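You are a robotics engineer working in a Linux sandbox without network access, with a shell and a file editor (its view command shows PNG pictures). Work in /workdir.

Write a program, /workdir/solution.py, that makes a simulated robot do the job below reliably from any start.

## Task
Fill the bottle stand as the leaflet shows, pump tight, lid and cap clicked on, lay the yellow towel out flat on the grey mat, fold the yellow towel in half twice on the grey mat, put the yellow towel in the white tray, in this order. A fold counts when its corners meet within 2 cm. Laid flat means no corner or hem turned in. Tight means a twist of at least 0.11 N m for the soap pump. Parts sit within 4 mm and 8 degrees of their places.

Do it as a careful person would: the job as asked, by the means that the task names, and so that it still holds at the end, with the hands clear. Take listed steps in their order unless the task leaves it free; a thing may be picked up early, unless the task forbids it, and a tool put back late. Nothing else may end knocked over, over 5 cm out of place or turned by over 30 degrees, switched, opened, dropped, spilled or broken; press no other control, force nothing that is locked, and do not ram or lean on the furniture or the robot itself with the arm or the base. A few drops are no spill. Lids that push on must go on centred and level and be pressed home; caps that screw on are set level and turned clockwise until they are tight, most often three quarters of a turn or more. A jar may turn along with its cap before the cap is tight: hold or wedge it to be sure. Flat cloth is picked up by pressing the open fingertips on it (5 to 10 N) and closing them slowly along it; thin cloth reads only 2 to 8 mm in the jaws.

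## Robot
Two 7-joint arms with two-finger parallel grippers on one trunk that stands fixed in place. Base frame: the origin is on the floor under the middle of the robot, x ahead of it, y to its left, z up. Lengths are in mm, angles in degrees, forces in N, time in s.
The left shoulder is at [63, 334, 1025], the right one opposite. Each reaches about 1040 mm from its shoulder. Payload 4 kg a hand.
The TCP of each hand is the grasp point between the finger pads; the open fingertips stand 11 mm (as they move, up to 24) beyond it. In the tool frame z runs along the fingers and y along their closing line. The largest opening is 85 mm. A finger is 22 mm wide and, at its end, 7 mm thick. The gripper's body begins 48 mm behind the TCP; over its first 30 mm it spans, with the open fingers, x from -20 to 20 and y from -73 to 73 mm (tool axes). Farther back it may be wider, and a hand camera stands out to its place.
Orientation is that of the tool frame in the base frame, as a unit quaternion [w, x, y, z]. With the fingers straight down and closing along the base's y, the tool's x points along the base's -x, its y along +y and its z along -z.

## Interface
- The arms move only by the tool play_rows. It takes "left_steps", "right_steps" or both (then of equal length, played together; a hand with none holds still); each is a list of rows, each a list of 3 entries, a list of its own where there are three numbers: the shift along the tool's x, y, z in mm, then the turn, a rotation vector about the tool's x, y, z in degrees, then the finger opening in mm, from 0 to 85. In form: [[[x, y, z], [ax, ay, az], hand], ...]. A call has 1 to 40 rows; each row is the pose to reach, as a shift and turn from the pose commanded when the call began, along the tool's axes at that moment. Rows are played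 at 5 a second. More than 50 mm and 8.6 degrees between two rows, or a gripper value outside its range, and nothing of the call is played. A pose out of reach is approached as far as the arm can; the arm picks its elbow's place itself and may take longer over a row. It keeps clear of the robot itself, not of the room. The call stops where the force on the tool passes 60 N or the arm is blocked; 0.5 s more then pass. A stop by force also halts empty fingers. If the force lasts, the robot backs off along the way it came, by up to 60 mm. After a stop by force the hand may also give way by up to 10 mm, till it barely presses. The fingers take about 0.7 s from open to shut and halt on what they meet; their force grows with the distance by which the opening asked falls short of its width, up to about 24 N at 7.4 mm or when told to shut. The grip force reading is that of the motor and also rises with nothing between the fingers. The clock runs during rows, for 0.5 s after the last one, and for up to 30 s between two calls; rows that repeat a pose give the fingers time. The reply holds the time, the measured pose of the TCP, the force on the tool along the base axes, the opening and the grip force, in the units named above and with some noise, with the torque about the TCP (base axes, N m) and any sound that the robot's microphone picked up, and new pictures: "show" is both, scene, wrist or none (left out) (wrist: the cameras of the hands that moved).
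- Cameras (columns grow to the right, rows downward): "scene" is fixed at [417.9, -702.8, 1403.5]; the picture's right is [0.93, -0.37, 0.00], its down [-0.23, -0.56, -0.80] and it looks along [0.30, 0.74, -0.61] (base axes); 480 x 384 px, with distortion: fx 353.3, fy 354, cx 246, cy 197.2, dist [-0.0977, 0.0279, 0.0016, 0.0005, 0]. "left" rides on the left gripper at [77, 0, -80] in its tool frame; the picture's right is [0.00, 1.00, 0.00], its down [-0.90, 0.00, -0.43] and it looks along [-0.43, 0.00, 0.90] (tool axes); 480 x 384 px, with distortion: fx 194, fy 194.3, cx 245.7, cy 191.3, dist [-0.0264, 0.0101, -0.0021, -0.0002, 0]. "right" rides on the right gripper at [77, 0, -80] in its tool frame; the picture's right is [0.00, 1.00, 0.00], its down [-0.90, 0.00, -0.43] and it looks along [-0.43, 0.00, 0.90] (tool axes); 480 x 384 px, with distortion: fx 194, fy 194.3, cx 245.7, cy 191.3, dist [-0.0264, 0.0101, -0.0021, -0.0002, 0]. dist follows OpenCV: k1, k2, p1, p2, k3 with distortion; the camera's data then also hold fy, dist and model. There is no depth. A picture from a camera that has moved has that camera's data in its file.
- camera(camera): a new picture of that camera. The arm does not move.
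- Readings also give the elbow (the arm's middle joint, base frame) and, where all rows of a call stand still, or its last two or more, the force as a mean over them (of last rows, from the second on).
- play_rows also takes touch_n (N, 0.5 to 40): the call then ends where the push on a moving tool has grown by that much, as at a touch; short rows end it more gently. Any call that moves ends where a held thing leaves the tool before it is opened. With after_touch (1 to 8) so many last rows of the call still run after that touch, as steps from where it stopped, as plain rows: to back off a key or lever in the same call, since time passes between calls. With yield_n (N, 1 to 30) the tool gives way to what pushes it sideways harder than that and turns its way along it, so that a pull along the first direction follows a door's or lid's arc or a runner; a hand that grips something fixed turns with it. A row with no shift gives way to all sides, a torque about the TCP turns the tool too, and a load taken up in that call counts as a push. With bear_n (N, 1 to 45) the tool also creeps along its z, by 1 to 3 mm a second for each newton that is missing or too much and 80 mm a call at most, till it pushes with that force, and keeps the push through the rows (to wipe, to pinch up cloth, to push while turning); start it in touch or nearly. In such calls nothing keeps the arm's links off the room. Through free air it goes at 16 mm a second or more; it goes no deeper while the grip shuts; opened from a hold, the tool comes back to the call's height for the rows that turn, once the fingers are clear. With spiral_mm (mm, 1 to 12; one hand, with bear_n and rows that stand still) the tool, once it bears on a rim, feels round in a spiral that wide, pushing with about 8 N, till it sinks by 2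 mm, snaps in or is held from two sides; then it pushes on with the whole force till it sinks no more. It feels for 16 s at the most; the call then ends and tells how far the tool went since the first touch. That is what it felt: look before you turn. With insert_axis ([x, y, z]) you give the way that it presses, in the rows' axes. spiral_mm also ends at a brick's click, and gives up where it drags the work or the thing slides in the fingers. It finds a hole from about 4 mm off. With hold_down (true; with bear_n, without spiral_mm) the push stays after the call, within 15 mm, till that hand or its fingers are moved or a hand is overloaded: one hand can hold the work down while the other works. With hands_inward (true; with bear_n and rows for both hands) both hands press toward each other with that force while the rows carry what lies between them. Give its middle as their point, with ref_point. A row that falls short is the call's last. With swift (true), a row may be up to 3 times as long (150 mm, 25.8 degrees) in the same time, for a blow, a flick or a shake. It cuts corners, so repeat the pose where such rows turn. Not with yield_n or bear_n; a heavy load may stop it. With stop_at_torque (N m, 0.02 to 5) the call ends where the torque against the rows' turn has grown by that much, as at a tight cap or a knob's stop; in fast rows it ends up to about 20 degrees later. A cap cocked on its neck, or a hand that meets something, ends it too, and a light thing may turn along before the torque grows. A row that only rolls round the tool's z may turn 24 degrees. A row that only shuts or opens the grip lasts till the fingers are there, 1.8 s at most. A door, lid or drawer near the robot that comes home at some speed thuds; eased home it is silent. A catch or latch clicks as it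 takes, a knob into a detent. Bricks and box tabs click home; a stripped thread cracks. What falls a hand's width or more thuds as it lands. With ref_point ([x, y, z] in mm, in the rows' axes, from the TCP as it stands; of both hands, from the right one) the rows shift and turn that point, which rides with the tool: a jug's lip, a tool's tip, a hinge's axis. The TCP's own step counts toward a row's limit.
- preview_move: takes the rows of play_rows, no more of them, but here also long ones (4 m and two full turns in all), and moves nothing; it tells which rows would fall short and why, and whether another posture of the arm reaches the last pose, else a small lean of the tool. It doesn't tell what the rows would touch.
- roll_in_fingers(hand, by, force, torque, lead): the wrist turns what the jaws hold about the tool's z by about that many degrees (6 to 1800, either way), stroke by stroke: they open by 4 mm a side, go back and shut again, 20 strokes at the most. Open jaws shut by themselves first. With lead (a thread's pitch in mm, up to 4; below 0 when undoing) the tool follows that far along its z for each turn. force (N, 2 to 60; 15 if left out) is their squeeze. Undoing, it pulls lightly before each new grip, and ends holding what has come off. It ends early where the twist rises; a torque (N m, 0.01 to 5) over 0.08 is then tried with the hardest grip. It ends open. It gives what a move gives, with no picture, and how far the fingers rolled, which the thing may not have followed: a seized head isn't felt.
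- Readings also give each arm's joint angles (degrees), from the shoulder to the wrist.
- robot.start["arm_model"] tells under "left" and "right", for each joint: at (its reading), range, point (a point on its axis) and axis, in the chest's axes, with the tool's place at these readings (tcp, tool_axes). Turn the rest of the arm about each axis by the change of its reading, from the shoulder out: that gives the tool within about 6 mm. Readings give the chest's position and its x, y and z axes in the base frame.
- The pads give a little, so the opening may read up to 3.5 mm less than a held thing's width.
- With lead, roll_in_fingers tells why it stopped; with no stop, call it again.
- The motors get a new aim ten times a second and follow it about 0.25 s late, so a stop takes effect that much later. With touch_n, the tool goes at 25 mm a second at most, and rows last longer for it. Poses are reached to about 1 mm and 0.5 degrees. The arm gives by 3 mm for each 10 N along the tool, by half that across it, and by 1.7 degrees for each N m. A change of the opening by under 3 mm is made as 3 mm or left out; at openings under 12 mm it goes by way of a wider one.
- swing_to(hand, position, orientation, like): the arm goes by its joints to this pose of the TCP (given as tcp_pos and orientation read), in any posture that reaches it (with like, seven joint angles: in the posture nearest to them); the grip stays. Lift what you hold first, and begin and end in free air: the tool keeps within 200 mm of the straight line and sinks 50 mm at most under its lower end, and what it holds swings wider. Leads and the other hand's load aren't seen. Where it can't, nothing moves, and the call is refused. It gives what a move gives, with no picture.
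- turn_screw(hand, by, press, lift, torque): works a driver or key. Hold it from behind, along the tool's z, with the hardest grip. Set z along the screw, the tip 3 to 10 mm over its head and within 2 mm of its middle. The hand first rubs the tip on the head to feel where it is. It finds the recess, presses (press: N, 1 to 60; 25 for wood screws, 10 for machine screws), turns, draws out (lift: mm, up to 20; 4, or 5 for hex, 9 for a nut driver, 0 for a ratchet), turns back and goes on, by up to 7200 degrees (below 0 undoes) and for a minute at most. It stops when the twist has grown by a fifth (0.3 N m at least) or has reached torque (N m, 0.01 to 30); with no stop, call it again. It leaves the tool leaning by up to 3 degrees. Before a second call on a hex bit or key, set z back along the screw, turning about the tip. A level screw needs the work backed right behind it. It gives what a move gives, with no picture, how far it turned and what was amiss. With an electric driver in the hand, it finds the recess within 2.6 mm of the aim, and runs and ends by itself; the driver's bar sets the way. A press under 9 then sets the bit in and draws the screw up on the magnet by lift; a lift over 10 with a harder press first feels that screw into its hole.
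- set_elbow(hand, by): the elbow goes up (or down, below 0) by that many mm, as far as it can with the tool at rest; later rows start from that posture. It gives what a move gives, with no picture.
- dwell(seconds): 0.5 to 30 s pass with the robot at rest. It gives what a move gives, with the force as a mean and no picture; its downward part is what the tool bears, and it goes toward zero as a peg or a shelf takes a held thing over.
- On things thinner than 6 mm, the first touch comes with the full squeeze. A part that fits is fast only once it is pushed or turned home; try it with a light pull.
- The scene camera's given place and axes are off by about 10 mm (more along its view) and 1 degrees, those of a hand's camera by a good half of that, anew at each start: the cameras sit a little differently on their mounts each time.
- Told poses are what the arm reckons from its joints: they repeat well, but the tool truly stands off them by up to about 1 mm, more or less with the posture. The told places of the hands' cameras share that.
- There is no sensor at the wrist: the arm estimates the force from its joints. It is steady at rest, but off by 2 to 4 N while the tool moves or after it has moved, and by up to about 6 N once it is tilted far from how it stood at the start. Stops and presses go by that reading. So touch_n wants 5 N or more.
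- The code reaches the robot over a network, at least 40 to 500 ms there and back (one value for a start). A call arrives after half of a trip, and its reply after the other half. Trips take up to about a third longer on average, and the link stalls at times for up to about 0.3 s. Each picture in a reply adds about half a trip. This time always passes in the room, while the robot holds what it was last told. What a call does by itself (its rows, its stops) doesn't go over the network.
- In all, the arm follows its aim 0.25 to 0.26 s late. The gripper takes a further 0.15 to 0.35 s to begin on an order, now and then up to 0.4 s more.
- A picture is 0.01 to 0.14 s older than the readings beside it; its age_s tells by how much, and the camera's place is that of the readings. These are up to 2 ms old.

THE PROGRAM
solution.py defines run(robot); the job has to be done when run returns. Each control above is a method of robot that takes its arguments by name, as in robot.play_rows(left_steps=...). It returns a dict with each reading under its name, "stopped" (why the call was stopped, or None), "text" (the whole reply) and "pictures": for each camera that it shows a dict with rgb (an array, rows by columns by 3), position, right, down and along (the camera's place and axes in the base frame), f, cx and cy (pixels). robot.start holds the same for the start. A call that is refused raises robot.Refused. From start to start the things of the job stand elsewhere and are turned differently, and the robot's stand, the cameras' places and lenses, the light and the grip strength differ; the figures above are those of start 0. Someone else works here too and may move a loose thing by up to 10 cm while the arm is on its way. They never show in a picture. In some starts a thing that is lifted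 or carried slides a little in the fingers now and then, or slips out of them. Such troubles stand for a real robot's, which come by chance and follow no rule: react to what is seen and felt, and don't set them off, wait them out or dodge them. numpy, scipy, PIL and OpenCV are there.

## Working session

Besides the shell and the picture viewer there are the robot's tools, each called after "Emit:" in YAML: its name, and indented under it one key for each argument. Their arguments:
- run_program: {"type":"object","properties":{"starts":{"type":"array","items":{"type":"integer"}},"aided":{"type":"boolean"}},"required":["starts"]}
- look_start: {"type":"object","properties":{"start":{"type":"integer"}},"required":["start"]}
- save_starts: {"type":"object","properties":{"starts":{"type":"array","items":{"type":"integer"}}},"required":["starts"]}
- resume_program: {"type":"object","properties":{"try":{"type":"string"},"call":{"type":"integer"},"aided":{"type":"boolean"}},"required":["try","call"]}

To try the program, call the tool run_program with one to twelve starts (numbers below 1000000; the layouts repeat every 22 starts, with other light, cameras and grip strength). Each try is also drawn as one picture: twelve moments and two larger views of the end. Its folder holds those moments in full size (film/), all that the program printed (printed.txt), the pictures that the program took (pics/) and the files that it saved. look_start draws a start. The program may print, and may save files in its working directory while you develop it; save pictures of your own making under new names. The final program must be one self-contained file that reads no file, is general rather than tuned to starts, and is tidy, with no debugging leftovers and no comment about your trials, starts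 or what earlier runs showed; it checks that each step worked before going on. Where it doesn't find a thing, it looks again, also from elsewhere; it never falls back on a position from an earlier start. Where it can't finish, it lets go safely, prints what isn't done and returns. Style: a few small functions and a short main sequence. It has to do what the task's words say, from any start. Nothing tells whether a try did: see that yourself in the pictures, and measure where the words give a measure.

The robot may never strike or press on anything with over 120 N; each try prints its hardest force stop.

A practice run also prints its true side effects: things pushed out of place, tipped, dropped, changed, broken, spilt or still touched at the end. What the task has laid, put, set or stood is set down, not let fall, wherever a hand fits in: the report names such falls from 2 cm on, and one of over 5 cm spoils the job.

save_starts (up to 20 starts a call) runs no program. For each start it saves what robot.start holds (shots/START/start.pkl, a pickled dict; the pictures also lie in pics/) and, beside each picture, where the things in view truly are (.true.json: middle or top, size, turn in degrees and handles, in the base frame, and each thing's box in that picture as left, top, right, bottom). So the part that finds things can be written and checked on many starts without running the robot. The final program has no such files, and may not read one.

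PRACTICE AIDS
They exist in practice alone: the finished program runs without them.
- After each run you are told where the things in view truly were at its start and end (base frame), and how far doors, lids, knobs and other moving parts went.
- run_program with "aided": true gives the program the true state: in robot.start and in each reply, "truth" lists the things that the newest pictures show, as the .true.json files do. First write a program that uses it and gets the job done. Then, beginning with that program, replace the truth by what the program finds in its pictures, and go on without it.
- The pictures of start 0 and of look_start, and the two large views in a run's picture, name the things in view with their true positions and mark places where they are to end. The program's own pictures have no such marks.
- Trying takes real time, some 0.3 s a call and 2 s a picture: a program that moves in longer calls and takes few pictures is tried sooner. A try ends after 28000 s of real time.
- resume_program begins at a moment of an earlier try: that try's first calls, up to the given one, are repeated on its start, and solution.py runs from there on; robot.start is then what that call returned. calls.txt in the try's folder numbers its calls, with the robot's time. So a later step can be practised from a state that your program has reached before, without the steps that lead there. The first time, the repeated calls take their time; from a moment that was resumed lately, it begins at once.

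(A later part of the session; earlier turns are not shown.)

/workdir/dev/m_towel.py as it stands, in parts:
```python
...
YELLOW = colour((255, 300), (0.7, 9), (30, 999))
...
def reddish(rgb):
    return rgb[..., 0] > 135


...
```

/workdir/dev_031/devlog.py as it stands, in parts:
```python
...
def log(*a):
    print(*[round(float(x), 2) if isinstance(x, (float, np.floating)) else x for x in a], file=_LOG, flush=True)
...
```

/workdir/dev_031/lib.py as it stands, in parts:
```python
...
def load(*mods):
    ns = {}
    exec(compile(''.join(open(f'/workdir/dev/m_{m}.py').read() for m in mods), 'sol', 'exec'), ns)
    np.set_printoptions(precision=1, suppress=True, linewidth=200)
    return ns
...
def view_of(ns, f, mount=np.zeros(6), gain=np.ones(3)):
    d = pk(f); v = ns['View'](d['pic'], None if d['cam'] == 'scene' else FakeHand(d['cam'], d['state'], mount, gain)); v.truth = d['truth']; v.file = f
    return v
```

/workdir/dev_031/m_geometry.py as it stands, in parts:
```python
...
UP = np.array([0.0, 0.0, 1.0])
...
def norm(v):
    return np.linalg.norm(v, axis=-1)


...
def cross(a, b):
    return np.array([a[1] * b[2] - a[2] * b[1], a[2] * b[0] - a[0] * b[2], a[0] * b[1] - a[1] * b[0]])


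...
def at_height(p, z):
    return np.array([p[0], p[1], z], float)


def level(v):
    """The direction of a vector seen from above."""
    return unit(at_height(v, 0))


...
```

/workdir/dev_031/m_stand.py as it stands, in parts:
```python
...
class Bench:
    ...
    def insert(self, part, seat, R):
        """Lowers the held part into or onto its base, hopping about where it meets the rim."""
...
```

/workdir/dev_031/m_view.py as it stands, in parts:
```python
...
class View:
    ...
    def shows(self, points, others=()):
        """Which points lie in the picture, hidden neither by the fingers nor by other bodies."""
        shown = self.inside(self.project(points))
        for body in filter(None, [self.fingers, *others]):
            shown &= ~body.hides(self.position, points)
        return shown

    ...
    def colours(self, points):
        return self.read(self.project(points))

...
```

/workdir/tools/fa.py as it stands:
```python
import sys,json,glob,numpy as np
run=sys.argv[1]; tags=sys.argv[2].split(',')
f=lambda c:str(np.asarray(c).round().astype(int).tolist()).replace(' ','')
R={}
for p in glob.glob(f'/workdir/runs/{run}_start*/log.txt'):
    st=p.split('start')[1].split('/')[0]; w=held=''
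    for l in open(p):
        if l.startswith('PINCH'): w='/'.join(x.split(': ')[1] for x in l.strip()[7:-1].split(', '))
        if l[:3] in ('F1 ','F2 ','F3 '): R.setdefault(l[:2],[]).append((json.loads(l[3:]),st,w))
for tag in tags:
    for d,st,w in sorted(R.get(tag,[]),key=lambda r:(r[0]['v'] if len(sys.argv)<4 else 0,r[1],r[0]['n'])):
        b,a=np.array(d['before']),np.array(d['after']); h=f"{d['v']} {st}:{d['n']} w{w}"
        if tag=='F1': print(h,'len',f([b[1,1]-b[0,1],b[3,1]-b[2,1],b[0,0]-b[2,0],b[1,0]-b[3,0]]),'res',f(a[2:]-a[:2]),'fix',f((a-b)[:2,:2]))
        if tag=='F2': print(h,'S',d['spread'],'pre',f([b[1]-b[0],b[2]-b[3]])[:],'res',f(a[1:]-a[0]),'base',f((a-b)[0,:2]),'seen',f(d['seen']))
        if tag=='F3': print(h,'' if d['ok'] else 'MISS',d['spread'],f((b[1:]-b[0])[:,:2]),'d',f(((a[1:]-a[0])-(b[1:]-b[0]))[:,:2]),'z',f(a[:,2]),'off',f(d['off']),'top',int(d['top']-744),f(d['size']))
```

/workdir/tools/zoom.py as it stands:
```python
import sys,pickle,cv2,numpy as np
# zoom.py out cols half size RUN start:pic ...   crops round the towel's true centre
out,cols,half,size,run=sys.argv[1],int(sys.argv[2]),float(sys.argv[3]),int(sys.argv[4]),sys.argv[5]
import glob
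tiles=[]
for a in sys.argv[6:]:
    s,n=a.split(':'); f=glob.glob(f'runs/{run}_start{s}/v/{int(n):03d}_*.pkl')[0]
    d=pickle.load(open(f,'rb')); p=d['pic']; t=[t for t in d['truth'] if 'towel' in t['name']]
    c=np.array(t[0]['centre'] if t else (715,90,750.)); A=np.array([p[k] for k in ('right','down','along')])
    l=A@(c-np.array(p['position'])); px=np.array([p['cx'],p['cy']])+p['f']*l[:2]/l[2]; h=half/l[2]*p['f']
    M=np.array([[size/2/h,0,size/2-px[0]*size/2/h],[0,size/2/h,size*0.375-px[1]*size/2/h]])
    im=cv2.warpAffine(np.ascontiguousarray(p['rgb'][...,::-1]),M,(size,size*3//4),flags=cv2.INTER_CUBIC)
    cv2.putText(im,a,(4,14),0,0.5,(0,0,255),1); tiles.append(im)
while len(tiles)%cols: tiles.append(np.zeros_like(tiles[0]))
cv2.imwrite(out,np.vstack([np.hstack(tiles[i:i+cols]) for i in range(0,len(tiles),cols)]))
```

```bash
cd /workdir && python3 tools/fa.py 028 F3 t | cut -c1-120 | head -40; python3 tools/fa.py 029 F3 t | grep -iv "^[A-F] " | cut -c1-120 | head -30; grep -n -B3 -A8 "nudge" dev_029/xt.py | cut -c1-220 | head -40
```

```text
nxB 16:138 w7.3  [27, 27] [[19,-11],[24,-13],[-2,-18]] d [[-2,-1],[0,2],[-1,1]] z [3,5,15,27] off [-40,2] top 46 [167,15
nyB 16:146 w7.3  [27, 29] [[16,-14],[23,-14],[-5,-16]] d [[1,0],[1,-2],[2,-1]] z [3,5,15,27] off [0,-20] top 46 [170,150
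S 16:151 w7.3 MISS [29, 29] [[18,-13],[25,-15],[-2,-17]] d [[0,0],[0,1],[0,0]] z [3,5,15,27] off [59,377] top 46 [170,14
nxA 16:159 w7.3  [29, 25] [[18,-13],[25,-14],[-2,-17]] d [[3,3],[0,6],[1,4]] z [3,4,10,29] off [-28,3] top 46 [163,148,1
nyA 16:167 w7.3  [25, 25] [[19,-12],[23,-11],[-3,-13]] d [[-1,5],[0,4],[0,8]] z [3,3,10,28] off [5,-26] top 46 [167,147,
S 16:172 w7.3 MISS [25, 25] [[19,-5],[24,-4],[-2,-6]] d [[0,0],[0,0],[0,0]] z [3,3,10,28] off [44,391] top 46 [169,148,1
nxB 16:180 w7.3  [25, 25] [[19,-5],[24,-4],[-2,-6]] d [[-2,-1],[-1,-4],[-1,-3]] z [3,5,12,29] off [-33,4] top 45 [166,14
nyB 16:188 w7.3  [25, 26] [[16,-8],[21,-10],[-4,-8]] d [[2,-1],[3,-2],[2,-2]] z [3,4,12,29] off [0,-21] top 45 [167,148,
nxA 25:104 w8.1  [26, 25] [[9,3],[13,6],[-12,14]] d [[-6,1],[-5,2],[-4,0]] z [3,9,12,36] off [-18,3] top 37 [167,157,160
nyA 25:112 w8.1  [25, 26] [[3,3],[9,7],[-15,16]] d [[0,0],[1,0],[0,-4]] z [3,9,13,34] off [3,-7] top 36 [167,160,161,141
S 25:117 w8.1 MISS [26, 26] [[3,4],[9,7],[-16,11]] d [[0,0],[0,1],[0,0]] z [3,9,13,34] off [42,356] top 36 [168,160,161,
nxB 25:125 w8.1  [26, 26] [[3,4],[9,8],[-16,11]] d [[1,-2],[0,-2],[0,0]] z [3,9,13,32] off [-29,3] top 36 [165,157,157,1
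nyB 25:133 w8.1  [26, 27] [[4,2],[10,5],[-15,13]] d [[0,0],[-1,-1],[-2,-1]] z [3,9,14,32] off [3,-12] top 36 [165,158,16
R 25:138 w8.1 MISS [27, 27] [[5,2],[9,5],[-17,11]] d [[0,0],[0,0],[0,0]] z [3,9,14,32] off [24,375] top 36 [164,158,162,
nxA 25:146 w8.1  [27, 26] [[5,2],[9,5],[-17,11]] d [[-2,1],[-2,3],[-1,2]] z [3,9,14,31] off [-17,4] top 36 [165,157,161,
nyA 25:154 w8.1  [26, 27] [[3,3],[8,8],[-17,15]] d [[1,0],[2,-2],[0,-3]] z [3,9,14,32] off [2,-8] top 36 [165,158,162,14
nxA 3:104 w7.3  [27, 27] [[23,12],[26,7],[2,19]] d [[-18,-10],[-16,-7],[-16,-8]] z [3,8,15,31] off [1,15] top 38 [167,15
nyA 3:112 w7.3  [27, 26] [[5,2],[10,-1],[-13,12]] d [[-2,-1],[-2,-2],[-3,-4]] z [3,8,15,32] off [4,-9] top 38 [162,155,1
S 3:127 w7.7  [26, 42] [[3,1],[9,-3],[-16,7]] d [[2,-5],[3,-7],[-11,-2]] z [3,8,13,29] off [-22,12] top 44 [149,117,146,
nxB 3:134 w7.7  [42, 42] [[5,-4],[12,-10],[-27,5]] d [[0,-1],[0,-1],[0,-1]] z [3,8,13,29] off [0,1] top 44 [174,119,142,
nyB 3:142 w7.7  [42, 43] [[5,-5],[12,-11],[-27,4]] d [[1,2],[2,1],[1,4]] z [3,8,13,29] off [-3,-22] top 48 [154,118,162,
R 3:147 w7.7 MISS [43, 43] [[7,-2],[15,-8],[-26,5]] d [[0,-1],[-1,-2],[0,3]] z [3,8,13,29] off [-87,-319] top 48 [174,13
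nxA 3:156 w7.7  [43, 43] [[7,-3],[14,-10],[-26,8]] d [[-1,0],[0,-1],[1,0]] z [3,8,13,29] off [1,1] top 48 [153,112,153,1
nyA 3:164 w7.7  [43, 43] [[7,-2],[15,-9],[-26,4]] d [[-3,-4],[-2,-7],[1,3]] z [3,8,12,17] off [10,-20] top 59 [177,121,1
nxA 5:118 w7.9  [45, 53] [[36,-4],[44,-12],[27,-10]] d [[10,-3],[8,0],[12,1]] z [3,3,9,33] off [-18,2] top 39 [159,161,1
nyA 5:126 w7.9  [53, 55] [[45,-8],[52,-12],[39,-10]] d [[3,2],[2,-1],[1,1]] z [3,3,9,33] off [0,-13] top 40 [156,157,157
nxB 54:119 w8.2  [44, 44] [[17,-9],[25,-18],[-13,5]] d [[-3,1],[0,2],[-2,0]] z [3,5,9,26] off [-23,0] top 42 [176,144,16
nyB 54:127 w8.2  [44, 48] [[13,-9],[23,-17],[-15,6]] d [[2,-1],[1,-1],[-2,2]] z [3,5,8,20] off [0,-8] top 43 [173,146,16
S 54:132 w8.2 MISS [48, 48] [[15,-9],[24,-17],[-17,7]] d [[0,0],[1,0],[0,0]] z [3,5,8,20] off [46,348] top 43 [175,146,1
nxA 54:140 w8.2  [48, 45] [[15,-9],[25,-17],[-17,7]] d [[-2,0],[0,1],[2,0]] z [3,4,6,23] off [-8,4] top 42 [174,146,162,
nyA 54:148 w8.2  [45, 43] [[12,-10],[24,-18],[-14,8]] d [[2,3],[-1,4],[0,2]] z [3,4,6,19] off [2,-10] top 42 [168,148,16
S 54:153 w8.2 MISS [43, 43] [[14,-6],[24,-12],[-14,9]] d [[0,0],[0,-1],[0,0]] z [3,4,6,19] off [43,351] top 42 [170,148,
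nxB 54:161 w8.2  [43, 45] [[14,-6],[24,-13],[-14,9]] d [[0,0],[1,-1],[-1,-1]] z [3,4,6,18] off [-24,3] top 42 [176,147,1
nyB 54:169 w8.2  [45, 44] [[13,-8],[24,-15],[-14,8]] d [[1,0],[1,-1],[1,-1]] z [3,4,6,17] off [2,-8] top 43 [168,146,169
nxB 8:121 w9.2  [43, 23] [[36,11],[43,3],[25,1]] d [[-24,-14],[-22,-13],[-21,-11]] z [3,8,24,26] off [-19,17] top 31 [15
nyB 8:129 w9.2  [23, 24] [[12,-4],[20,-12],[3,-10]] d [[-1,-1],[1,-1],[1,-2]] z [3,8,23,26] off [2,-23] top 31 [160,154,
C 8:146 w16.0  [24, 108] [[12,-4],[22,-11],[5,-11]] d [[61,80],[60,83],[61,82]] z [3,3,15,16] off [-8,-4] top 34 [153,13
nxA 10:101 w7.9  [32, 31] [[-5,13],[-4,25],[-20,26]] d [[-4,-1],[-2,0],[-1,-3]] z [3,6,9,18] off [-39,6] top 42 [147,155
nyA 10:111 w7.9  [31, 31] [[-7,14],[-1,25],[-17,27]] d [[3,-1],[2,0],[-1,-1]] z [3,5,8,17] off [4,-22] top 42 [147,155,1
P 10:125 w12.8  [31, 48] [[-6,13],[-2,26],[-20,23]] d [[-21,11],[-12,10],[-11,15]] z [3,3,4,11] off [-9,-5] top 37 [115,
Q 10:138 w8.4 MISS [48, 38] [[-27,24],[-14,36],[-31,38]] d [[1,-4],[6,-7],[9,-6]] z [3,3,3,11] off [-65,-292] top 35 [13
R 10:152 w14.1  [38, 61] [[-26,20],[-8,29],[-22,32]] d [[54,6],[60,4],[58,6]] z [3,7,4,15] off [3,5] top 35 [142,158,161
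nxA 16:118 w7.7  [18, 19] [[4,1],[16,10],[2,4]] d [[-1,0],[-1,3],[0,5]] z [3,7,8,19] off [-16,4] top 39 [159,158,151,157
nyA 16:127 w7.7  [19, 17] [[3,1],[16,11],[3,9]] d [[1,-1],[-1,-1],[-3,-3]] z [3,8,10,19] off [7,-21] top 39 [157,148,156
R 16:141 w13.3  [17, 34] [[4,0],[13,12],[-1,6]] d [[19,0],[21,-4],[30,5]] z [3,5,3,25] off [-4,5] top 37 [132,146,135,14
P 16:155 w14.3  [34, 40] [[23,0],[34,8],[29,11]] d [[-15,-1],[-19,-3],[10,0]] z [3,3,3,14] off [-4,8] top 39 [143,159,16
nxA 18:119 w8.4  [20, 20] [[-1,4],[0,1],[-20,5]] d [[4,-2],[4,1],[4,1]] z [3,10,16,25] off [-28,6] top 37 [150,150,156,1
nyA 18:127 w8.4  [20, 22] [[3,2],[5,2],[-15,8]] d [[1,-1],[0,-2],[-1,1]] z [3,10,16,26] off [4,-28] top 37 [160,148,152,
Q 18:140 w12.8  [22, 21] [[4,2],[4,1],[-18,6]] d [[10,4],[10,5],[11,5]] z [3,19,25,38] off [-4,3] top 39 [133,147,136,14
R 18:153 w16.1  [21, 42] [[14,6],[14,6],[-7,11]] d [[-4,0],[20,-3],[48,-1]] z [3,3,3,39] off [-6,-1] top 47 [148,150,159
nxA 21:102 w8.2  [20, 21] [[-4,5],[-1,2],[-20,4]] d [[0,0],[2,4],[-1,2]] z [3,7,15,23] off [-26,4] top 30 [157,149,144,1
nyA 21:110 w8.2  [21, 20] [[-3,5],[1,6],[-20,8]] d [[0,0],[1,-2],[2,-1]] z [3,7,16,23] off [2,-24] top 29 [156,159,147,1
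Q 21:128 w9.4  [20, 72] [[-4,5],[1,3],[-20,4]] d [[28,57],[29,63],[31,63]] z [3,3,8,16] off [-5,15] top 36 [145,143,157,
nxA 25:102 w8.7  [18, 19] [[-2,-1],[0,11],[-14,11]] d [[1,1],[-2,5],[0,3]] z [3,9,13,22] off [-28,4] top 38 [151,160,152
nyA 25:112 w8.7  [19, 20] [[-1,0],[1,16],[-12,16]] d [[-2,0],[-2,-1],[-4,-2]] z [3,9,11,17] off [6,-16] top 38 [150,155,
R 25:126 w14.0  [20, 28] [[-2,-1],[-3,14],[-17,12]] d [[-7,4],[2,7],[0,10]] z [3,8,8,16] off [-8,-9] top 35 [129,149,136
P 25:140 w11.2  [28, 42] [[-9,3],[-1,21],[-17,22]] d [[7,14],[13,17],[14,20]] z [3,6,3,14] off [-2,16] top 39 [152,151,1
Q 25:154 w11.5  [42, 39] [[-2,17],[12,38],[-3,42]] d [[-21,-5],[-18,-9],[-14,-6]] z [9,13,9,30] off [-7,-17] top 37 [121
nxA 3:102 w7.7  [22, 22] [[-3,1],[0,8],[-20,10]] d [[-1,0],[-1,3],[0,0]] z [3,11,16,24] off [-29,4] top 37 [160,145,147,
nyA 3:112 w7.7  [22, 22] [[-4,2],[0,11],[-19,12]] d [[0,-2],[-1,-3],[-2,-4]] z [3,10,16,19] off [6,-17] top 38 [147,155,
P 3:126 w13.6  [22, 15] [[-4,1],[-2,8],[-21,8]] d [[-2,1],[9,-1],[15,6]] z [3,9,3,21] off [-6,5] top 44 [124,141,131,145
Q 3:140 w13.6  [15, 38] [[-6,2],[7,7],[-6,14]] d [[16,23],[21,18],[22,17]] z [3,6,4,24] off [-3,-9] top 39 [152,152,153,
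R 3:154 w13.6  [38, 41] [[10,25],[28,25],[16,31]] d [[-1,2],[0,2],[-1,8]] z [7,3,3,22] off [-7,6] top 44 [127,136,134,14
nxA 32:100 w7.6  [41, 41] [[-6,12],[-14,29],[-30,29]] d [[1,0],[0,3],[0,0]] z [3,9,3,17] off [0,0] top 36 [141,163,156,1
nyA 32:110 w7.6  [41, 41] [[-5,12],[-14,32],[-30,29]] d [[1,1],[2,0],[1,0]] z [3,9,3,17] off [2,-23] top 36 [140,158,153
P 32:125 w4.4 MISS [41, 42] [[-5,12],[-17,30],[-33,25]] d [[0,2],[2,3],[5,6]] z [3,9,3,14] off [134,293] top 35 [158,161
Q 32:140 w4.4 MISS [42, 42] [[-5,14],[-15,33],[-28,31]] d [[1,-3],[0,-1],[0,2]] z [3,10,3,14] off [131,301] top 34 [154,
86-            liked, folded, there = (), quarter, False
87-            def square():
88-                nonlocal quarter, c2
89:                name, kn = next_nudge(move); K.update(kn)
90-                for axis in 'xy':
91-                    to_spine, to_crease = level(quarter[3] + quarter[2] - quarter[0] - quarter[1]), level(quarter[1] + quarter[2] - quarter[0] - quarter[3])
92-                    before = stack(c2[order], quarter)(c2[order]); s0 = spread(c2); L0 = stack(c2[order], quarter)
93-                    if axis == 'y': K['push'] = 32
94:                    W.nudge(quarter, *((to_spine, to_crease) if axis == 'x' else (to_crease, to_spine)))
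95-                    quarter = W.see(14, 280).bounds(quarter); c2 = tc(robot)
96-                    dump('F3', L0, order, dict(after=c2), v='n' + axis + name, ok=True, spread=[s0, spread(c2)], before=before.tolist(), off=(L0(c2[order])[0] - before[0])[:2].tolist(), there=there,
97-                         top=robot.T['yellow towel']['top_z'], size=norm(quarter - np.roll(quarter, 1, 0)).round().tolist(), quad=quarter.round().tolist(), order_=[int(k) for k in order])
98-            if spread(c2) < 60: square()
99-            K['second'] = 1
100-            for _ in range(K['moves']):
101-                if spread(c2) > 48: break
102-                check(); name, lift = next_lift(rnd, move); K.update(lift); move += 1; P.clear()
```

```bash
cd /workdir && cat dev/lib.py; sed -n 1,75p dev/m_view.py
```

```text
import glob, json, pickle, sys, os, types
import numpy as np
from scipy.spatial.transform import Rotation
def load(*mods):
    ns = {}
    exec(compile(''.join(open(f'/workdir/dev/m_{m}.py').read() for m in mods), 'sol', 'exec'), ns)
    np.set_printoptions(precision=1, suppress=True, linewidth=200)
    return ns
def shot(n):
    s = pickle.load(open(f'/workdir/shots/{n}/start.pkl', 'rb'))
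    T = {}
    for cam in ('scene', 'left', 'right'):
        for t in json.load(open(f'/workdir/shots/{n}/pics/000_{cam}.true.json'))['things']:
            T.setdefault(t['name'], {}).update(t)
    return s, T
def pics(run):
    out = {}
    for l in open(f'/workdir/runs/{run}/log.txt'):
        if l.startswith('PIC'):
            _, n, cam, tag = l.rstrip().split(' ', 3)
            out[cam, tag] = f'/workdir/runs/{run}/v/{int(n):03d}_{cam}.pkl'
    return out
def pk(f): return pickle.load(open(f, 'rb'))
class FakeHand:
    def __init__(s, name, state, mount=np.zeros(6), gain=np.ones(3)): s.name, s.state, s.mount, s.gain = name, state, mount, gain
    def read(s, w): return np.array(s.state[f'{s.name}_{w}'], float)
    def pose(s): return s.read('tcp_pos'), Rotation.from_quat(np.roll(s.read('orientation'), -1)).as_matrix()
def view_of(ns, f, mount=np.zeros(6), gain=np.ones(3)):
    d = pk(f); v = ns['View'](d['pic'], None if d['cam'] == 'scene' else FakeHand(d['cam'], d['state'], mount, gain)); v.truth = d['truth']; v.file = f
    return v


# ---------------------------------------------------------------- pictures

def colour(hues=(0, 360), chromas=(0, 9), greens=(0, 999)):
    """A test for pixels, by hue and chroma of red and blue against green, and by the green itself."""
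    def test(rgb):
        red, green, blue = np.moveaxis(rgb + 4.0, -1, 0)
        x, y = np.log(red / green), np.log(blue / green)
        chroma = np.hypot(x, y)
        return (((np.degrees(np.arctan2(y, x)) - hues[0]) % 360 <= hues[1] - hues[0])
                & (chroma >= chromas[0]) & (chroma < chromas[1]) & (green > greens[0]) & (green < greens[1]))
    return test


TEAL = colour((155, 205), (0.19, 0.6), (40, 999))
GREY = colour(chromas=(0, 0.2), greens=(0, 150))
PINK = colour((-15, 40), (0.2, 9), (45, 999))
GREEN = colour((205, 265), (0.2, 9), (45, 999))
BLUE = colour((115, 160), (0.22, 9), (30, 999))
WOOD = colour((285, 320), (0.3, 9), (45, 999))
WHITE = colour(chromas=(0, 0.17), greens=(115, 999))
PAPER = colour(chromas=(0, 0.2), greens=(88, 999))
STEEL = colour(chromas=(0, 0.2), greens=(60, 999))
DARK = colour(greens=(0, 64))
MAT_GREY = np.array([88.0, 90.0, 95.0])


class View:
    """A picture, with the place and lens of its camera and the fingers that stand in it."""

    def __init__(self, picture, hand=None):
        self.rgb = (picture["rgb"] * (hand.gain if hand else 1.0)).astype(np.float32)
        self.told = np.array(picture["position"], float), np.array([picture[k] for k in ("right", "down", "along")], float).T
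        self.focus = np.array([picture["f"], picture["fy"]])
        self.centre = np.array([picture["cx"], picture["cy"]])
        self.dist = np.array(picture["dist"], float)
        self.fingers = hand and Body(finger_solids(int(np.clip(hand.read("width"), 0, 85))), *hand.pose())
        self.mounted(hand.mount if hand else np.zeros(6))

    def mounted(self, mount):
        """Corrects the camera's place by a shift and a turn in its own axes."""
        position, axes = self.told
        self.position, self.axes = position + axes @ mount[:3], axes @ turn(mount[3:])
        return self

    def project(self, points):
        local = (points - self.position) @ self.axes
        x, y = np.moveaxis(np.clip(local[..., :2] / np.maximum(local[..., 2:], 1.0), -1.6, 1.6), -1, 0)
        k1, k2, p1, p2, k3 = self.dist
        r2 = x * x + y * y
        radial = 1 + r2 * (k1 + r2 * (k2 + r2 * k3))
        return self.centre + self.focus * np.stack([x * radial + 2 * p1 * x * y + p2 * (r2 + 2 * x * x),
                                                    y * radial + 2 * p2 * x * y + p1 * (r2 + 2 * y * y)], -1)

    def inside(self, pixels):
        return ((pixels > 1) & (pixels < np.array(self.rgb.shape[1::-1]) - 2)).all(-1)

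    def shows(self, points, others=()):
        """Which points lie in the picture, hidden neither by the fingers nor by other bodies."""
        shown = self.inside(self.project(points))
        for body in filter(None, [self.fingers, *others]):
            shown &= ~body.hides(self.position, points)
        return shown

    def read(self, pixels):
        return np.stack([ndimage.map_coordinates(self.rgb[..., c], [pixels[..., 1], pixels[..., 0]], order=1, mode="nearest")
                         for c in range(3)], -1)

    def colours(self, points):
        return self.read(self.project(points))

    @lru_cache(64)
    def mask(self, test):
        """The picture as 1 where it has a colour, 0 where it has not, and NaN on the fingers and at its border."""
```

```bash
cd /workdir && cat > tools/crease.py <<'E'
import sys,json,glob,pickle,re
sys.path.insert(0,'/workdir/dev'); from lib import *
ns=load('geometry','motion','view','things','stand','towel'); globals().update(ns)
def V(run,s,n):
    f=glob.glob(f'/workdir/runs/{run}_start{s}/v/{n:03d}_*.pkl')[0]; d=pk(f); return view_of(ns,f,d['mount'],d['gain']),d
for p in sorted(glob.glob('/workdir/runs/032_start*/log.txt')):
    s=int(p.split('start')[1].split('/')[0]); ph={}
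    for l in open(p):
        if l.startswith('PHASE'): ph[l.split()[1]]=int(l.split()[2])
        if l.startswith('F1 '):
            d=json.loads(l[3:]); w=np.array(d['quad']); x=level(w[0]+w[1]-w[2]-w[3]); y=cross(UP,x); y*=np.sign(y@(w[1]-w[0])); o=at_height(w[:2].mean(0),744)
            a=np.array(d['after']); b=np.array(d['before']); out=[]
            for tag in ('carried','opened'):
                v,dd=V('032',s,ph[tag]); tcp=np.array(dd['state'][dd['cam']+'_tcp_pos']); k=int((tcp-o)@y>0); looks=np.sign(v.axes[:,2]@y)
                xs=np.arange(-220,-60,0.5); r=[]
                for yy in (125,60,0):
                    P=o+xs[:,None]*x+(2*k-1)*yy*y+9*UP; ok=v.shows(P); c=v.colours(P); m=(YELLOW(c)|reddish(c))&ok
                    i=np.argmax(np.convolve(m,np.ones(8),'valid')>7.5); r.append(int(xs[i]) if m.any() and ok[max(0,i-3)] and i>0 else None)
                out.append((dd['cam'][0],k,r))
            print(d['v'],s,d['n'],out,'top',a[2:,0],'bot',a[:2,0],'L',b[:2,0]-b[2:,0],'crease',np.array(d['seen'])[[3,2],0])
E
python3 tools/crease.py
```

```text
F 10 100 [('r', 1, [-137, -136, None]), ('r', 1, [-137, None, None])] top [8 6] bot [2 7] L [288 290] crease [-138 -136]
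D 10 153 [('l', 0, [-143, None, None]), ('l', 0, [-144, None, None])] top [-11   3] bot [2 5] L [292 291] crease [-147 -141]
A 13 99 [('r', 1, [-143, -142, None]), ('r', 1, [-145, -143, None])] top [13  3] bot [ 5 -2] L [292 279] crease [-132 -139]
F 13 152 [('r', 1, [-128, None, None]), ('l', 0, [-147, None, None])] top [-11  12] bot [-4 14] L [293 282] crease [-149 -128]
A 16 99 [('r', 1, [-136, None, None]), ('r', 1, [-137, None, None])] top [12  9] bot [-5 10] L [289 292] crease [-137 -131]
D 16 153 [('l', 0, [-147, None, None]), ('l', 0, [-148, None, None])] top [-11 -15] bot [1 5] L [287 283] crease [-146 -152]
F 21 84 [('r', 0, [-159, -157, None]), ('r', 0, [-159, None, None])] top [  0 -18] bot [1 9] L [313 310] crease [-156 -156]
D 25 83 [('l', 0, [-160, None, None]), ('l', 0, [-160, None, None])] top [-9  8] bot [-12  15] L [290 289] crease [-156 -127]
F 25 154 [('l', 0, [-148, None, None]), ('l', 0, [None, None, None])] top [2 7] bot [-1  4] L [287 293] crease [-145 -136]
D 3 83 [('l', 0, [-165, None, None]), ('l', 0, [-164, None, None])] top [-13  11] bot [-13  16] L [291 291] crease [-162 -126]
F 3 136 [('r', 1, [-147, None, None]), ('l', 0, [-150, None, None])] top [ -2 -11] bot [ 4 12] L [296 286] crease [-146 -150]
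F 32 110 [('r', 1, [-140, -138, None]), ('l', 0, [-144, None, None])] top [9 2] bot [4 0] L [291 285] crease [-136 -139]
D 32 164 [('l', 0, [-148, None, None]), ('l', 0, [-150, None, None])] top [-13 -13] bot [3 6] L [287 285] crease [-147 -153]
D 35 84 [('l', 0, [-146, None, None]), ('l', 0, [-147, None, None])] top [ 4 27] bot [-3 10] L [291 285] crease [-142 -116]
D 5 99 [('l', 1, [-143, None, None]), ('r', 0, [-139, -143, None])] top [11 -3] bot [3 2] L [291 286] crease [-135 -146]
F 54 83 [('r', 1, [-127, None, None]), ('l', 0, [-147, None, None])] top [ 8 20] bot [1 9] L [293 288] crease [-142 -124]
D 54 154 [('r', 1, [-137, None, None]), ('r', 1, [-137, None, None])] top [0 3] bot [-1 10] L [292 295] crease [-146 -135]
F 8 101 [('l', 0, [-161, None, None]), ('l', 0, [None, None, None])] top [4 7] bot [-3  8] L [314 304] crease [-155 -144]
```

```bash
cd /workdir && cat > tools/flat.py <<'E'
import sys,glob,re,ast,numpy as np
rows=[]
for run in sys.argv[1].split(','):
  for p in sorted(glob.glob(f'/workdir/runs/{run}_start*/log.txt')):
    s=p.split('start')[1].split('/')[0]; seen=plan=None; w=None; tr=''
    for l in open(p):
        if l.startswith('SEEN'):
            m=re.match(r'SEEN (\d+) ([\d.]+) ([\d.]+) (\[\[.*?\]\])',l)
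            new=(int(m[1]),float(m[2]),np.array(ast.literal_eval(m[4])))
            if plan and seen: rows.append((run,s,seen[0],seen[1],new[1],plan,w,tr,seen[2]))
            seen,plan,w,tr=new,None,None,''
        elif l.startswith(('PLAN lay','PLAN drag')):
            m=re.match(r'PLAN (\w+) (\S+) (\S+) (\[\[.*?\]\]) (.*)',l)
            plan=(m[1],float(m[2]),np.array(ast.literal_eval(m[4])),ast.literal_eval(m[5]))
        elif l.startswith('PINCH') and plan and w is None: w=list(ast.literal_eval(l[6:]).values())
        elif l.startswith('TROUBLE') and plan: tr=l[8:30].strip()
if __name__=='__main__':
  for run,s,n,a,b,plan,w,tr,c in rows:
    kind=plan[0]; d=[np.sort(np.linalg.norm(c-q,axis=1))[:2].astype(int).tolist() for q in plan[2]]
    if eval(sys.argv[2]): print(run,f'{s}:{n}',kind,plan[1],''.join('XA'[h[2]] for h in plan[3]),str(d).replace(' ',''),w,a,'->',b,tr)
E
python3 tools/flat.py 025,026,027,028,029,030,031,032 "kind=='drag' and n>40"
```

```text
025 10:188 drag 0.78 A [[106,110]] [4.4] 0.31 -> 0.31 
025 10:202 drag 0.93 A [[1,101]] [3.3] 0.31 -> 0.38 
025 10:214 drag 0.89 A [[0,56]] [2.4] 0.38 -> 0.53 
025 14:71 drag 0.62 A [[49,148]] [4.1] 0.27 -> 0.37 
025 14:82 drag 0.72 A [[0,101]] [3.1] 0.37 -> 0.35 
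025 14:94 drag 0.54 A [[36,129]] [6.1] 0.35 -> 0.36 
025 14:106 drag 0.87 A [[77,154]] [5.1] 0.36 -> 0.41 
025 14:118 drag 0.95 A [[1,136]] [4.8] 0.41 -> 0.35 
025 18:201 drag 1.03 A [[89,97]] [8.4] 0.23 -> 0.24 
025 18:213 drag 0.56 A [[111,124]] [6.8] 0.24 -> 0.22 a move stopped: stoppe
025 18:225 drag 1.01 A [[51,65]] [6.5] 0.22 -> 0.3 
025 18:237 drag 0.66 A [[83,130]] [5.2] 0.3 -> 0.28 
025 18:249 drag 1.05 A [[130,147]] [8.4] 0.28 -> 0.24 a move stopped: stoppe
025 18:261 drag 0.84 A [[6,51]] [6.5] 0.24 -> 0.32 
025 18:273 drag 0.81 A [[2,143]] [4.0] 0.32 -> 0.75 
025 2:307 drag 0.89 A [[2,123]] [4.4] 0.51 -> 0.67 
025 2:319 drag 0.93 A [[1,143]] [5.5] 0.67 -> 0.72 
025 5:185 drag 0.35 X [[174,204]] [18.4] 0.25 -> 0.24 a move stopped: stoppe
025 5:197 drag 0.72 X [[63,123]] [9.2] 0.24 -> 0.25 a move stopped: stoppe
025 5:209 drag 0.69 X [[51,81]] [7.9] 0.25 -> 0.25 
025 5:221 drag 0.81 A [[5,95]] [3.2] 0.25 -> 0.5 
025 7:48 drag 0.73 X [[6,158]] [4.3] 0.36 -> 0.73 
025 8:270 drag 0.37 A [[90,150]] [4.3] 0.56 -> 0.44 
025 8:282 drag 0.89 A [[2,188]] [4.3] 0.44 -> 0.56 
032 18:57 drag 0.2 X [[79,116]] [7.9] 0.48 -> 0.36 
032 18:69 drag 0.49 A [[79,142]] [7.6] 0.36 -> 0.35 
032 18:81 drag 0.92 A [[40,146]] [7.6] 0.35 -> 0.45 
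032 32:49 drag 0.43 X [[4,175]] [4.0] 0.36 -> 0.86 
```

```bash
cd /workdir && python3 tools/flat.py 025,026,027,028,029,030,031,032 "kind=='drag' and n<=40" | awk '{split($2,a,":"); k=a[1]%22; r[k]=r[k] " " $(NF) } END {for(k in r) print k, r[k]}'; python3 tools/flat.py 028,029,030,031,032 "kind=='lay' and a>0.7" | cut -c1-100
```

```text
0  0.89
2  0.64
3  0.98 0.96 0.96 0.97 0.96 0.96 0.97 0.96 0.96 0.96 0.97 0.96 0.96 0.96 0.95
5  0.78 0.78 0.78 0.79 0.79 0.79 0.78 0.78
7  0.36
8  0.76 0.75 0.76 0.76 0.79 0.72 0.76 0.74
10  0.97 0.97 0.92 0.97 0.97 0.97 0.97 0.96 0.88 0.97 0.97 0.97 0.97 0.97 0.97 0.97 0.97 0.96 0.97 0.85 the 0.97
13  0.97 0.97 0.95 0.96 0.97 0.97 0.97 0.97 0.96 0.97 0.97 0.96 0.79 0.96
14  0.76
16  0.84 0.84 0.85 0.85 0.7 0.85 0.85 0.69
18  0.96 0.95 0.95 0.96 0.96 0.95 0.94 0.96
21  0.95 0.96 0.95 0.97 0.96 0.97 0.78 0.95
028 16:51 lay 2.41 AX [[1,289],[2,193]] [3.8, 5.9] 0.85 -> 0.99 
028 32:51 lay 2.41 XX [[4,297],[1,293]] None 0.88 -> 0.88 the arm finds no way
028 32:67 lay 1.95 AX [[50,236],[3,197]] [2.9, 4.4] 0.88 -> 0.53 
028 5:50 lay 2.53 AA [[1,292],[2,187]] [4.3, 4.9] 0.79 -> 1.0 
028 8:51 lay 2.33 AX [[0,240],[2,159]] [4.8, 7.1] 0.76 -> 0.99 
029 18:36 lay 2.48 XA [[3,287],[4,293]] [3.6, 4.3] 0.96 -> 0.98 
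029 18:53 lay 1.95 AA [[3,277],[32,280]] [4.0, 4.0] 0.98 -> 0.99 
029 5:50 lay 2.49 AA [[1,293],[3,186]] [4.3, 5.2] 0.79 -> 0.99 
029 8:51 lay 2.38 AX [[0,267],[2,167]] [6.9, 4.3] 0.79 -> 1.0 
030 16:51 lay 2.41 XX [[1,288],[3,190]] [6.3, 3.8] 0.85 -> 0.97 
030 18:36 lay 2.4 XA [[3,288],[5,295]] [3.6, 4.3] 0.95 -> 0.98 
030 18:53 lay 2.0 XA [[39,249],[5,267]] [4.0, 4.3] 0.98 -> 0.36 a move stopped: stoppe
030 32:152 lay 2.54 AA [[2,293],[3,270]] [4.0, 4.0] 0.98 -> 0.99 
030 5:50 lay 2.52 AA [[1,293],[2,196]] [4.3, 4.9] 0.79 -> 1.0 
030 8:51 lay 2.1 XX [[46,225],[1,161]] [9.2, 4.8] 0.72 -> 0.91 
030 8:68 lay 2.38 XX [[4,299],[3,265]] [0.0, 2.4] 0.91 -> 0.93 the fingers missed the
030 8:82 lay 2.09 AA [[49,241],[2,217]] [6.0, 4.3] 0.93 -> 0.96 
030 8:99 lay 1.96 AX [[1,271],[51,259]] [4.3, 5.6] 0.96 -> 0.85 
030 8:116 lay 2.02 AX [[40,241],[1,234]] [3.6, 0.0] 0.85 -> 0.85 the fingers missed the
031 16:51 lay 2.45 AA [[2,291],[1,288]] [5.2, 3.8] 0.85 -> 1.0 
031 18:36 lay 2.37 XA [[3,280],[4,293]] [3.1, 4.0] 0.94 -> 0.99 
031 18:53 lay 2.01 XA [[37,248],[9,272]] [4.8, 3.6] 0.99 -> 0.98 
031 18:70 lay 1.99 XA [[3,248],[40,269]] [0.4, 9.2] 0.98 -> 0.96 the fingers missed the
031 18:84 lay 1.91 XA [[80,210],[7,281]] [2.9, 3.6] 0.96 -> 0.59 the towel has slipped
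031 21:36 lay 2.27 XA [[3,294],[3,203]] [5.1, 5.5] 0.78 -> 0.63 
031 21:71 lay 2.14 XA [[13,253],[2,230]] [3.9, 3.9] 0.85 -> 0.99 
031 5:50 lay 2.51 AA [[2,294],[0,197]] [4.9, 4.3] 0.78 -> 1.0 
031 8:51 lay 2.4 AX [[1,207],[3,163]] [4.3, 4.8] 0.76 -> 1.0 
032 10:51 lay 2.56 AA [[3,284],[2,289]] [4.0, 4.4] 0.85 -> 0.99 
032 13:51 lay 2.49 AA [[3,291],[3,208]] [5.9, 5.1] 0.79 -> 0.99 
032 18:36 lay 2.42 XA [[3,287],[3,293]] [4.8, 4.3] 0.96 -> 0.48 the towel has slipped
032 21:36 lay 2.42 XA [[1,272],[2,292]] [4.3, 3.9] 0.95 -> 1.0 
032 25:105 lay 2.53 AA [[3,290],[1,290]] [3.9, 2.5] 0.95 -> 0.99 
032 32:61 lay 2.46 AA [[2,260],[2,287]] [4.0, 3.6] 0.86 -> 0.98 
032 35:157 lay 2.51 AA [[2,269],[2,284]] [4.4, 4.4] 0.81 -> 0.98 
032 5:50 lay 2.51 AA [[2,293],[0,188]] [4.3, 4.3] 0.78 -> 1.0 
032 54:105 lay 2.53 AA [[2,293],[0,282]] [4.3, 3.3] 0.98 -> 1.0 
032 8:51 lay 2.36 AX [[1,220],[3,159]] [4.3, 6.0] 0.74 -> 1.0 
```

```bash
cd /workdir && python3 tools/flat.py 021,022,023,024,025,026,027,028,029,030,031,032 "kind=='lay' and a<=0.7 and max(x[1] for x in d)<45" | cut -c1-100; grep -h -A1 "^TRIAL 2" runs/032_start{3,10,13,16,25,32,54}/log.txt >/dev/null; for s in 3 10 13 16 25 32 54; do awk '/^TRIAL 2/{f=1} f&&/^PLAN lay/{print; exit}' runs/032_start$s/log.txt; done
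```

```text
021 18:131 lay 1.95 XA [[2,6],[12,15]] [4.3, 3.6] 0.45 -> 1.0 
021 18:171 lay 2.25 XA [[4,15],[4,28]] [6.5, 2.9] 0.51 -> 0.53 
021 18:229 lay 2.27 XA [[4,13],[9,15]] [5.5, 3.6] 0.52 -> 0.51 
022 21:67 lay 2.15 XA [[8,19],[6,33]] [5.5, 4.3] 0.52 -> 0.5 a move stopped: out of
022 21:83 lay 2.17 XA [[0,7],[4,29]] [5.1, 0.0] 0.5 -> 0.51 
022 21:97 lay 2.34 XA [[2,21],[3,30]] [4.7, 3.1] 0.51 -> 0.48 
022 3:139 lay 1.3 AX [[7,9],[2,24]] [5.2, 0.0] 0.32 -> 0.33 
025 0:218 lay 2.33 XX [[5,21],[8,15]] [4.3, 4.7] 0.5 -> 0.98 
025 16:281 lay 2.29 XX [[8,16],[6,10]] [3.5, 3.8] 0.52 -> 0.99 
025 21:115 lay 2.15 XA [[10,31],[3,21]] [7.0, 5.9] 0.51 -> 0.47 
025 3:128 lay 2.26 XX [[1,11],[5,13]] [3.1, 3.8] 0.5 -> 0.95 a move stopped: stoppe
025 3:293 lay 2.16 AA [[15,24],[18,29]] [6.3, 5.9] 0.46 -> 0.42 
025 7:171 lay 2.3 XX [[8,8],[7,12]] [5.5, 4.1] 0.51 -> 0.99 
028 18:89 lay 2.45 XA [[1,2],[7,9]] [6.5, 7.2] 0.5 -> 0.47 
030 10:131 lay 2.38 XX [[1,5],[5,14]] [7.3, 3.5] 0.51 -> 0.45 
030 10:165 lay 2.31 AA [[2,6],[4,8]] [5.9, 5.3] 0.37 -> 0.42 
030 25:132 lay 2.34 XX [[2,8],[6,14]] [3.6, 3.9] 0.52 -> 0.98 
030 32:135 lay 2.32 XX [[8,21],[6,16]] [3.6, 3.6] 0.52 -> 0.98 
032 10:105 lay 2.27 XX [[9,15],[9,11]] [5.3, 5.9] 0.51 -> 0.99 
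032 13:104 lay 2.29 XX [[7,17],[9,17]] [4.3, 4.9] 0.52 -> 0.99 
032 16:104 lay 2.27 XX [[9,18],[5,25]] [5.6, 3.5] 0.52 -> 0.97 
032 21:88 lay 2.1 XA [[1,31],[4,29]] [3.9, 3.5] 0.53 -> 0.48 
032 25:88 lay 2.26 XX [[10,14],[9,11]] [5.9, 3.9] 0.51 -> 0.95 
032 3:88 lay 2.24 XX [[7,14],[6,6]] [4.9, 3.1] 0.51 -> 0.99 
032 32:115 lay 2.28 XX [[9,18],[8,17]] [3.2, 4.4] 0.5 -> 0.97 
032 35:89 lay 2.28 XX [[6,24],[9,14]] [6.8, 2.8] 0.51 -> 0.48 
032 5:104 lay 2.21 XX [[12,17],[6,15]] [7.2, 6.5] 0.51 -> 0.42 
032 54:88 lay 2.28 XX [[6,17],[6,13]] [4.0, 5.0] 0.5 -> 0.98 
032 8:106 lay 2.29 XX [[7,15],[11,12]] [7.6, 6.0] 0.52 -> 0.43 
PLAN lay 2.24 0.15 [[845.0, -77.0], [824.0, 243.0]] [('right', -42, False, [815.0, -58.0, 774.0]), ('left', 48, False, [819.0, 214.0, 775.0])]
PLAN lay 2.27 0.28 [[843.0, -100.0], [858.0, 225.0]] [('right', -138, False, [818.0, -58.0, 776.0]), ('left', 42, False, [820.0, 219.0, 775.0])]
PLAN lay 2.29 0.32 [[826.0, -110.0], [862.0, 212.0]] [('right', -141, False, [821.0, -56.0, 777.0]), ('left', 39, False, [822.0, 219.0, 776.0])]
PLAN lay 2.27 0.29 [[866.0, -99.0], [871.0, 223.0]] [('right', -136, False, [819.0, -57.0, 776.0]), ('left', 44, False, [822.0, 217.0, 775.0])]
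PLAN lay 2.26 0.32 [[850.0, -73.0], [829.0, 249.0]] [('right', -131, False, [818.0, -57.0, 776.0]), ('left', 49, False, [820.0, 217.0, 776.0])]
PLAN lay 2.28 0.3 [[864.0, -83.0], [866.0, 240.0]] [('right', -135, False, [819.0, -57.0, 777.0]), ('left', 45, False, [822.0, 216.0, 776.0])]
PLAN lay 2.28 0.29 [[878.0, -67.0], [840.0, 248.0]] [('right', -129, False, [818.0, -55.0, 776.0]), ('left', 51, False, [820.0, 213.0, 776.0])]
```

```bash
cd /workdir && python3 tools/zoom.py viz/b1.png 3 260 520 031 18:36 18:53 18:70 && python3 tools/zoom.py viz/b2.png 3 260 520 030 18:53 8:68 8:82 && python3 tools/zoom.py viz/b3.png 3 260 520 032 18:36 18:57 21:122 && python3 -c "
import cv2,numpy as np
cv2.imwrite('viz/a.png',np.vstack([cv2.imread(f'viz/b{i}.png') for i in (1,2,3)]))"; grep -E "^(SEEN|FLAT|PLAN|STRETCH|HELD)" runs/031_start18/log.txt | sed -n 4,24p | cut -c1-230;  grep -E -A8 "^STRETCH" runs/032_start18/log.txt | head -9 | cut -c1-330
```

```text
SEEN 36 0.94 0.95 [[288, -495], [490, -706], [693, -465], [470, -280]] [(0.91, 3), (0.82, 3), (0.72, 4), (0.71, 2)]
FLAT [29.9  0.8 -5.6 -1.5] -27.79 0.95
PLAN lay 2.37 0.27 [[291.0, -496.0], [488.0, -710.0]] [('left', -91, False, [315.0, -489.0, 776.0]), ('right', -46, True, [501.0, -671.0, 775.0])]
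HELD {'left': (3.1, [2.1, -2.0, -1.5]), 'right': (4.0, [-0.6, 2.6, 0.1])}
STRETCH 28.3 True [[-1.0, 1.0, -1.0], [2.0, 1.0, -1.0]] [[5.4, -4.3, -0.7], [-2.1, 2.5, -1.1]]
HELD {'left': (3.1, [2.9, -4.5, 0.6]), 'right': (4.0, [-1.6, 3.8, 1.0])}
SEEN 53 0.99 1.02 [[318, -495], [489, -696], [691, -463], [471, -261]] [(0.93, 3), (0.71, 9), (0.68, 3), (-0.41, 34)]
PLAN lay 2.01 0.26 [[304.0, -530.0], [498.0, -699.0]] [('left', -86, False, [327.0, -500.0, 776.0]), ('right', -41, True, [489.0, -659.0, 775.0])]
HELD {'left': (4.3, [2.6, -3.5, -1.6]), 'right': (3.6, [0.2, 1.6, 0.1])}
STRETCH 50.0 True [[-5.0, 3.0, 1.0], [5.0, -3.0, -1.0]] [[1.5, -0.8, 0.0], [1.2, 0.1, -0.4]]
HELD {'left': (2.4, [3.6, 0.3, 3.1]), 'right': (4.0, [0.2, 1.0, 1.2])}
SEEN 70 0.98 1.00 [[321, -455], [457, -689], [683, -475], [474, -263]] [(0.9, 4), (0.88, 8), (0.8, 3), (0.28, 40)]
FLAT [-10.3   4.6 -11.3  18.8] 24.26 1.0
PLAN lay 1.99 0.27 [[475.0, -260.0], [281.0, -451.0]] [('left', 89, False, [321.0, -495.0, 773.0]), ('right', -136, True, [494.0, -665.0, 775.0])]
SEEN 84 0.96 0.98 [[316, -454], [458, -689], [678, -461], [470, -260]] [(0.94, 4), (0.84, 7), (0.51, 4), (0.12, 35)]
PLAN lay 1.91 0.24 [[315.0, -534.0], [464.0, -693.0]] [('left', -91, False, [340.0, -513.0, 775.0]), ('right', -46, True, [475.0, -646.0, 775.0])]
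HELD {'left': (1.6, [1.9, -1.7, -0.1]), 'right': (3.6, [1.7, 0.3, -0.7])}
STRETCH 50.0 True [[-4.0, 3.0, 1.0], [4.0, -2.0, -2.0]] [[2.3, -1.7, 0.7], [1.5, 0.8, -0.7]]
HELD {'left': (0.0, [2.0, -0.8, 0.4]), 'right': (3.6, [1.6, -0.8, 1.0])}
SEEN 105 0.59 0.60 [[624, -583], [446, -656], [702, -513], [594, -307]] [(0.76, 2), (0.57, 1), (0.46, 39), (0.29, 96), (-0.25, 59)]
STRETCH 27.79 True [[-4.0, 4.0, 1.0], [4.0, -4.0, 2.0]] [[0.3, -1.3, 0.1], [1.7, 0.6, 0.2]]
#46 t=117.9 rt=272 play_rows {} | l n=18 p=[311.0, -487.6, 775.9] w=0.0 gf=30.3 F=[2.9, -2.0, -0.6] Tz=-0.08 q=[74, 73, 6, 36, -8, 41, -160] | r n=18 p=[503.9, -673.2, 773.4] w=4.3 gf=23.9 F=[0.1, 0.6, 1.2] Tz=0.04 q=[107, -80, 96, 82, 80, 85, -54]
HELD {'left': (0.0, [2.9, -2.0, -0.6]), 'right': (4.3, [0.1, 0.6, 1.2])}
TROUBLE the towel has slipped out of the fingers
#47 t=119.6 rt=280 play_rows {} | l n=5 p=[311.1, -487.7, 779.1] w=44.4 gf=0.1 F=[0.8, -1.1, -0.9] Tz=-0.04 q=[74, 73, 6, 36, -8, 42, -160] | r n=5 p=[503.9, -673.2, 773.5] w=44.4 gf=0.0 F=[0.2, 0.2, 0.1] Tz=0.07 q=[107, -80, 96, 82, 79, 85, -53]
#48 t=121.3 rt=285 play_rows {} | l n=4 p=[311.3, -487.5, 849.0] w=44.4 gf=0.1 F=[1.1, -2.9, 0.1] Tz=0.14 q=[74, 69, 7, 32, -8, 49, -160] | r n=4 p=[503.9, -673.0, 844.0] w=44.4 gf=0.0 F=[1.5, 1.0, -0.5] Tz=0.03 q=[107, -74, 92, 80, 74, 90, -51]
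#49 t=126.6 rt=292 play_rows {'swift': True} | l n=19 p=[386.6, 563.6, 1036.3] w=85.2 gf=0.1 F=[1.3, -0.6, 0.2] Tz=-0.17 q=[-1, 7, 40, 103, -6, 61, 7]
#50 t=129.1 rt=295 play_rows {'swift': True} | r n=7 p=[415.8, -411.4, 971.6] w=85.2 gf=0.0 F=[0.4, 0.5, -0.7] Tz=0.01 q=[112, -44, 74, 123, 63, 81, -105]
#51 t=None rt=296 camera {'camera': 'right'}
```

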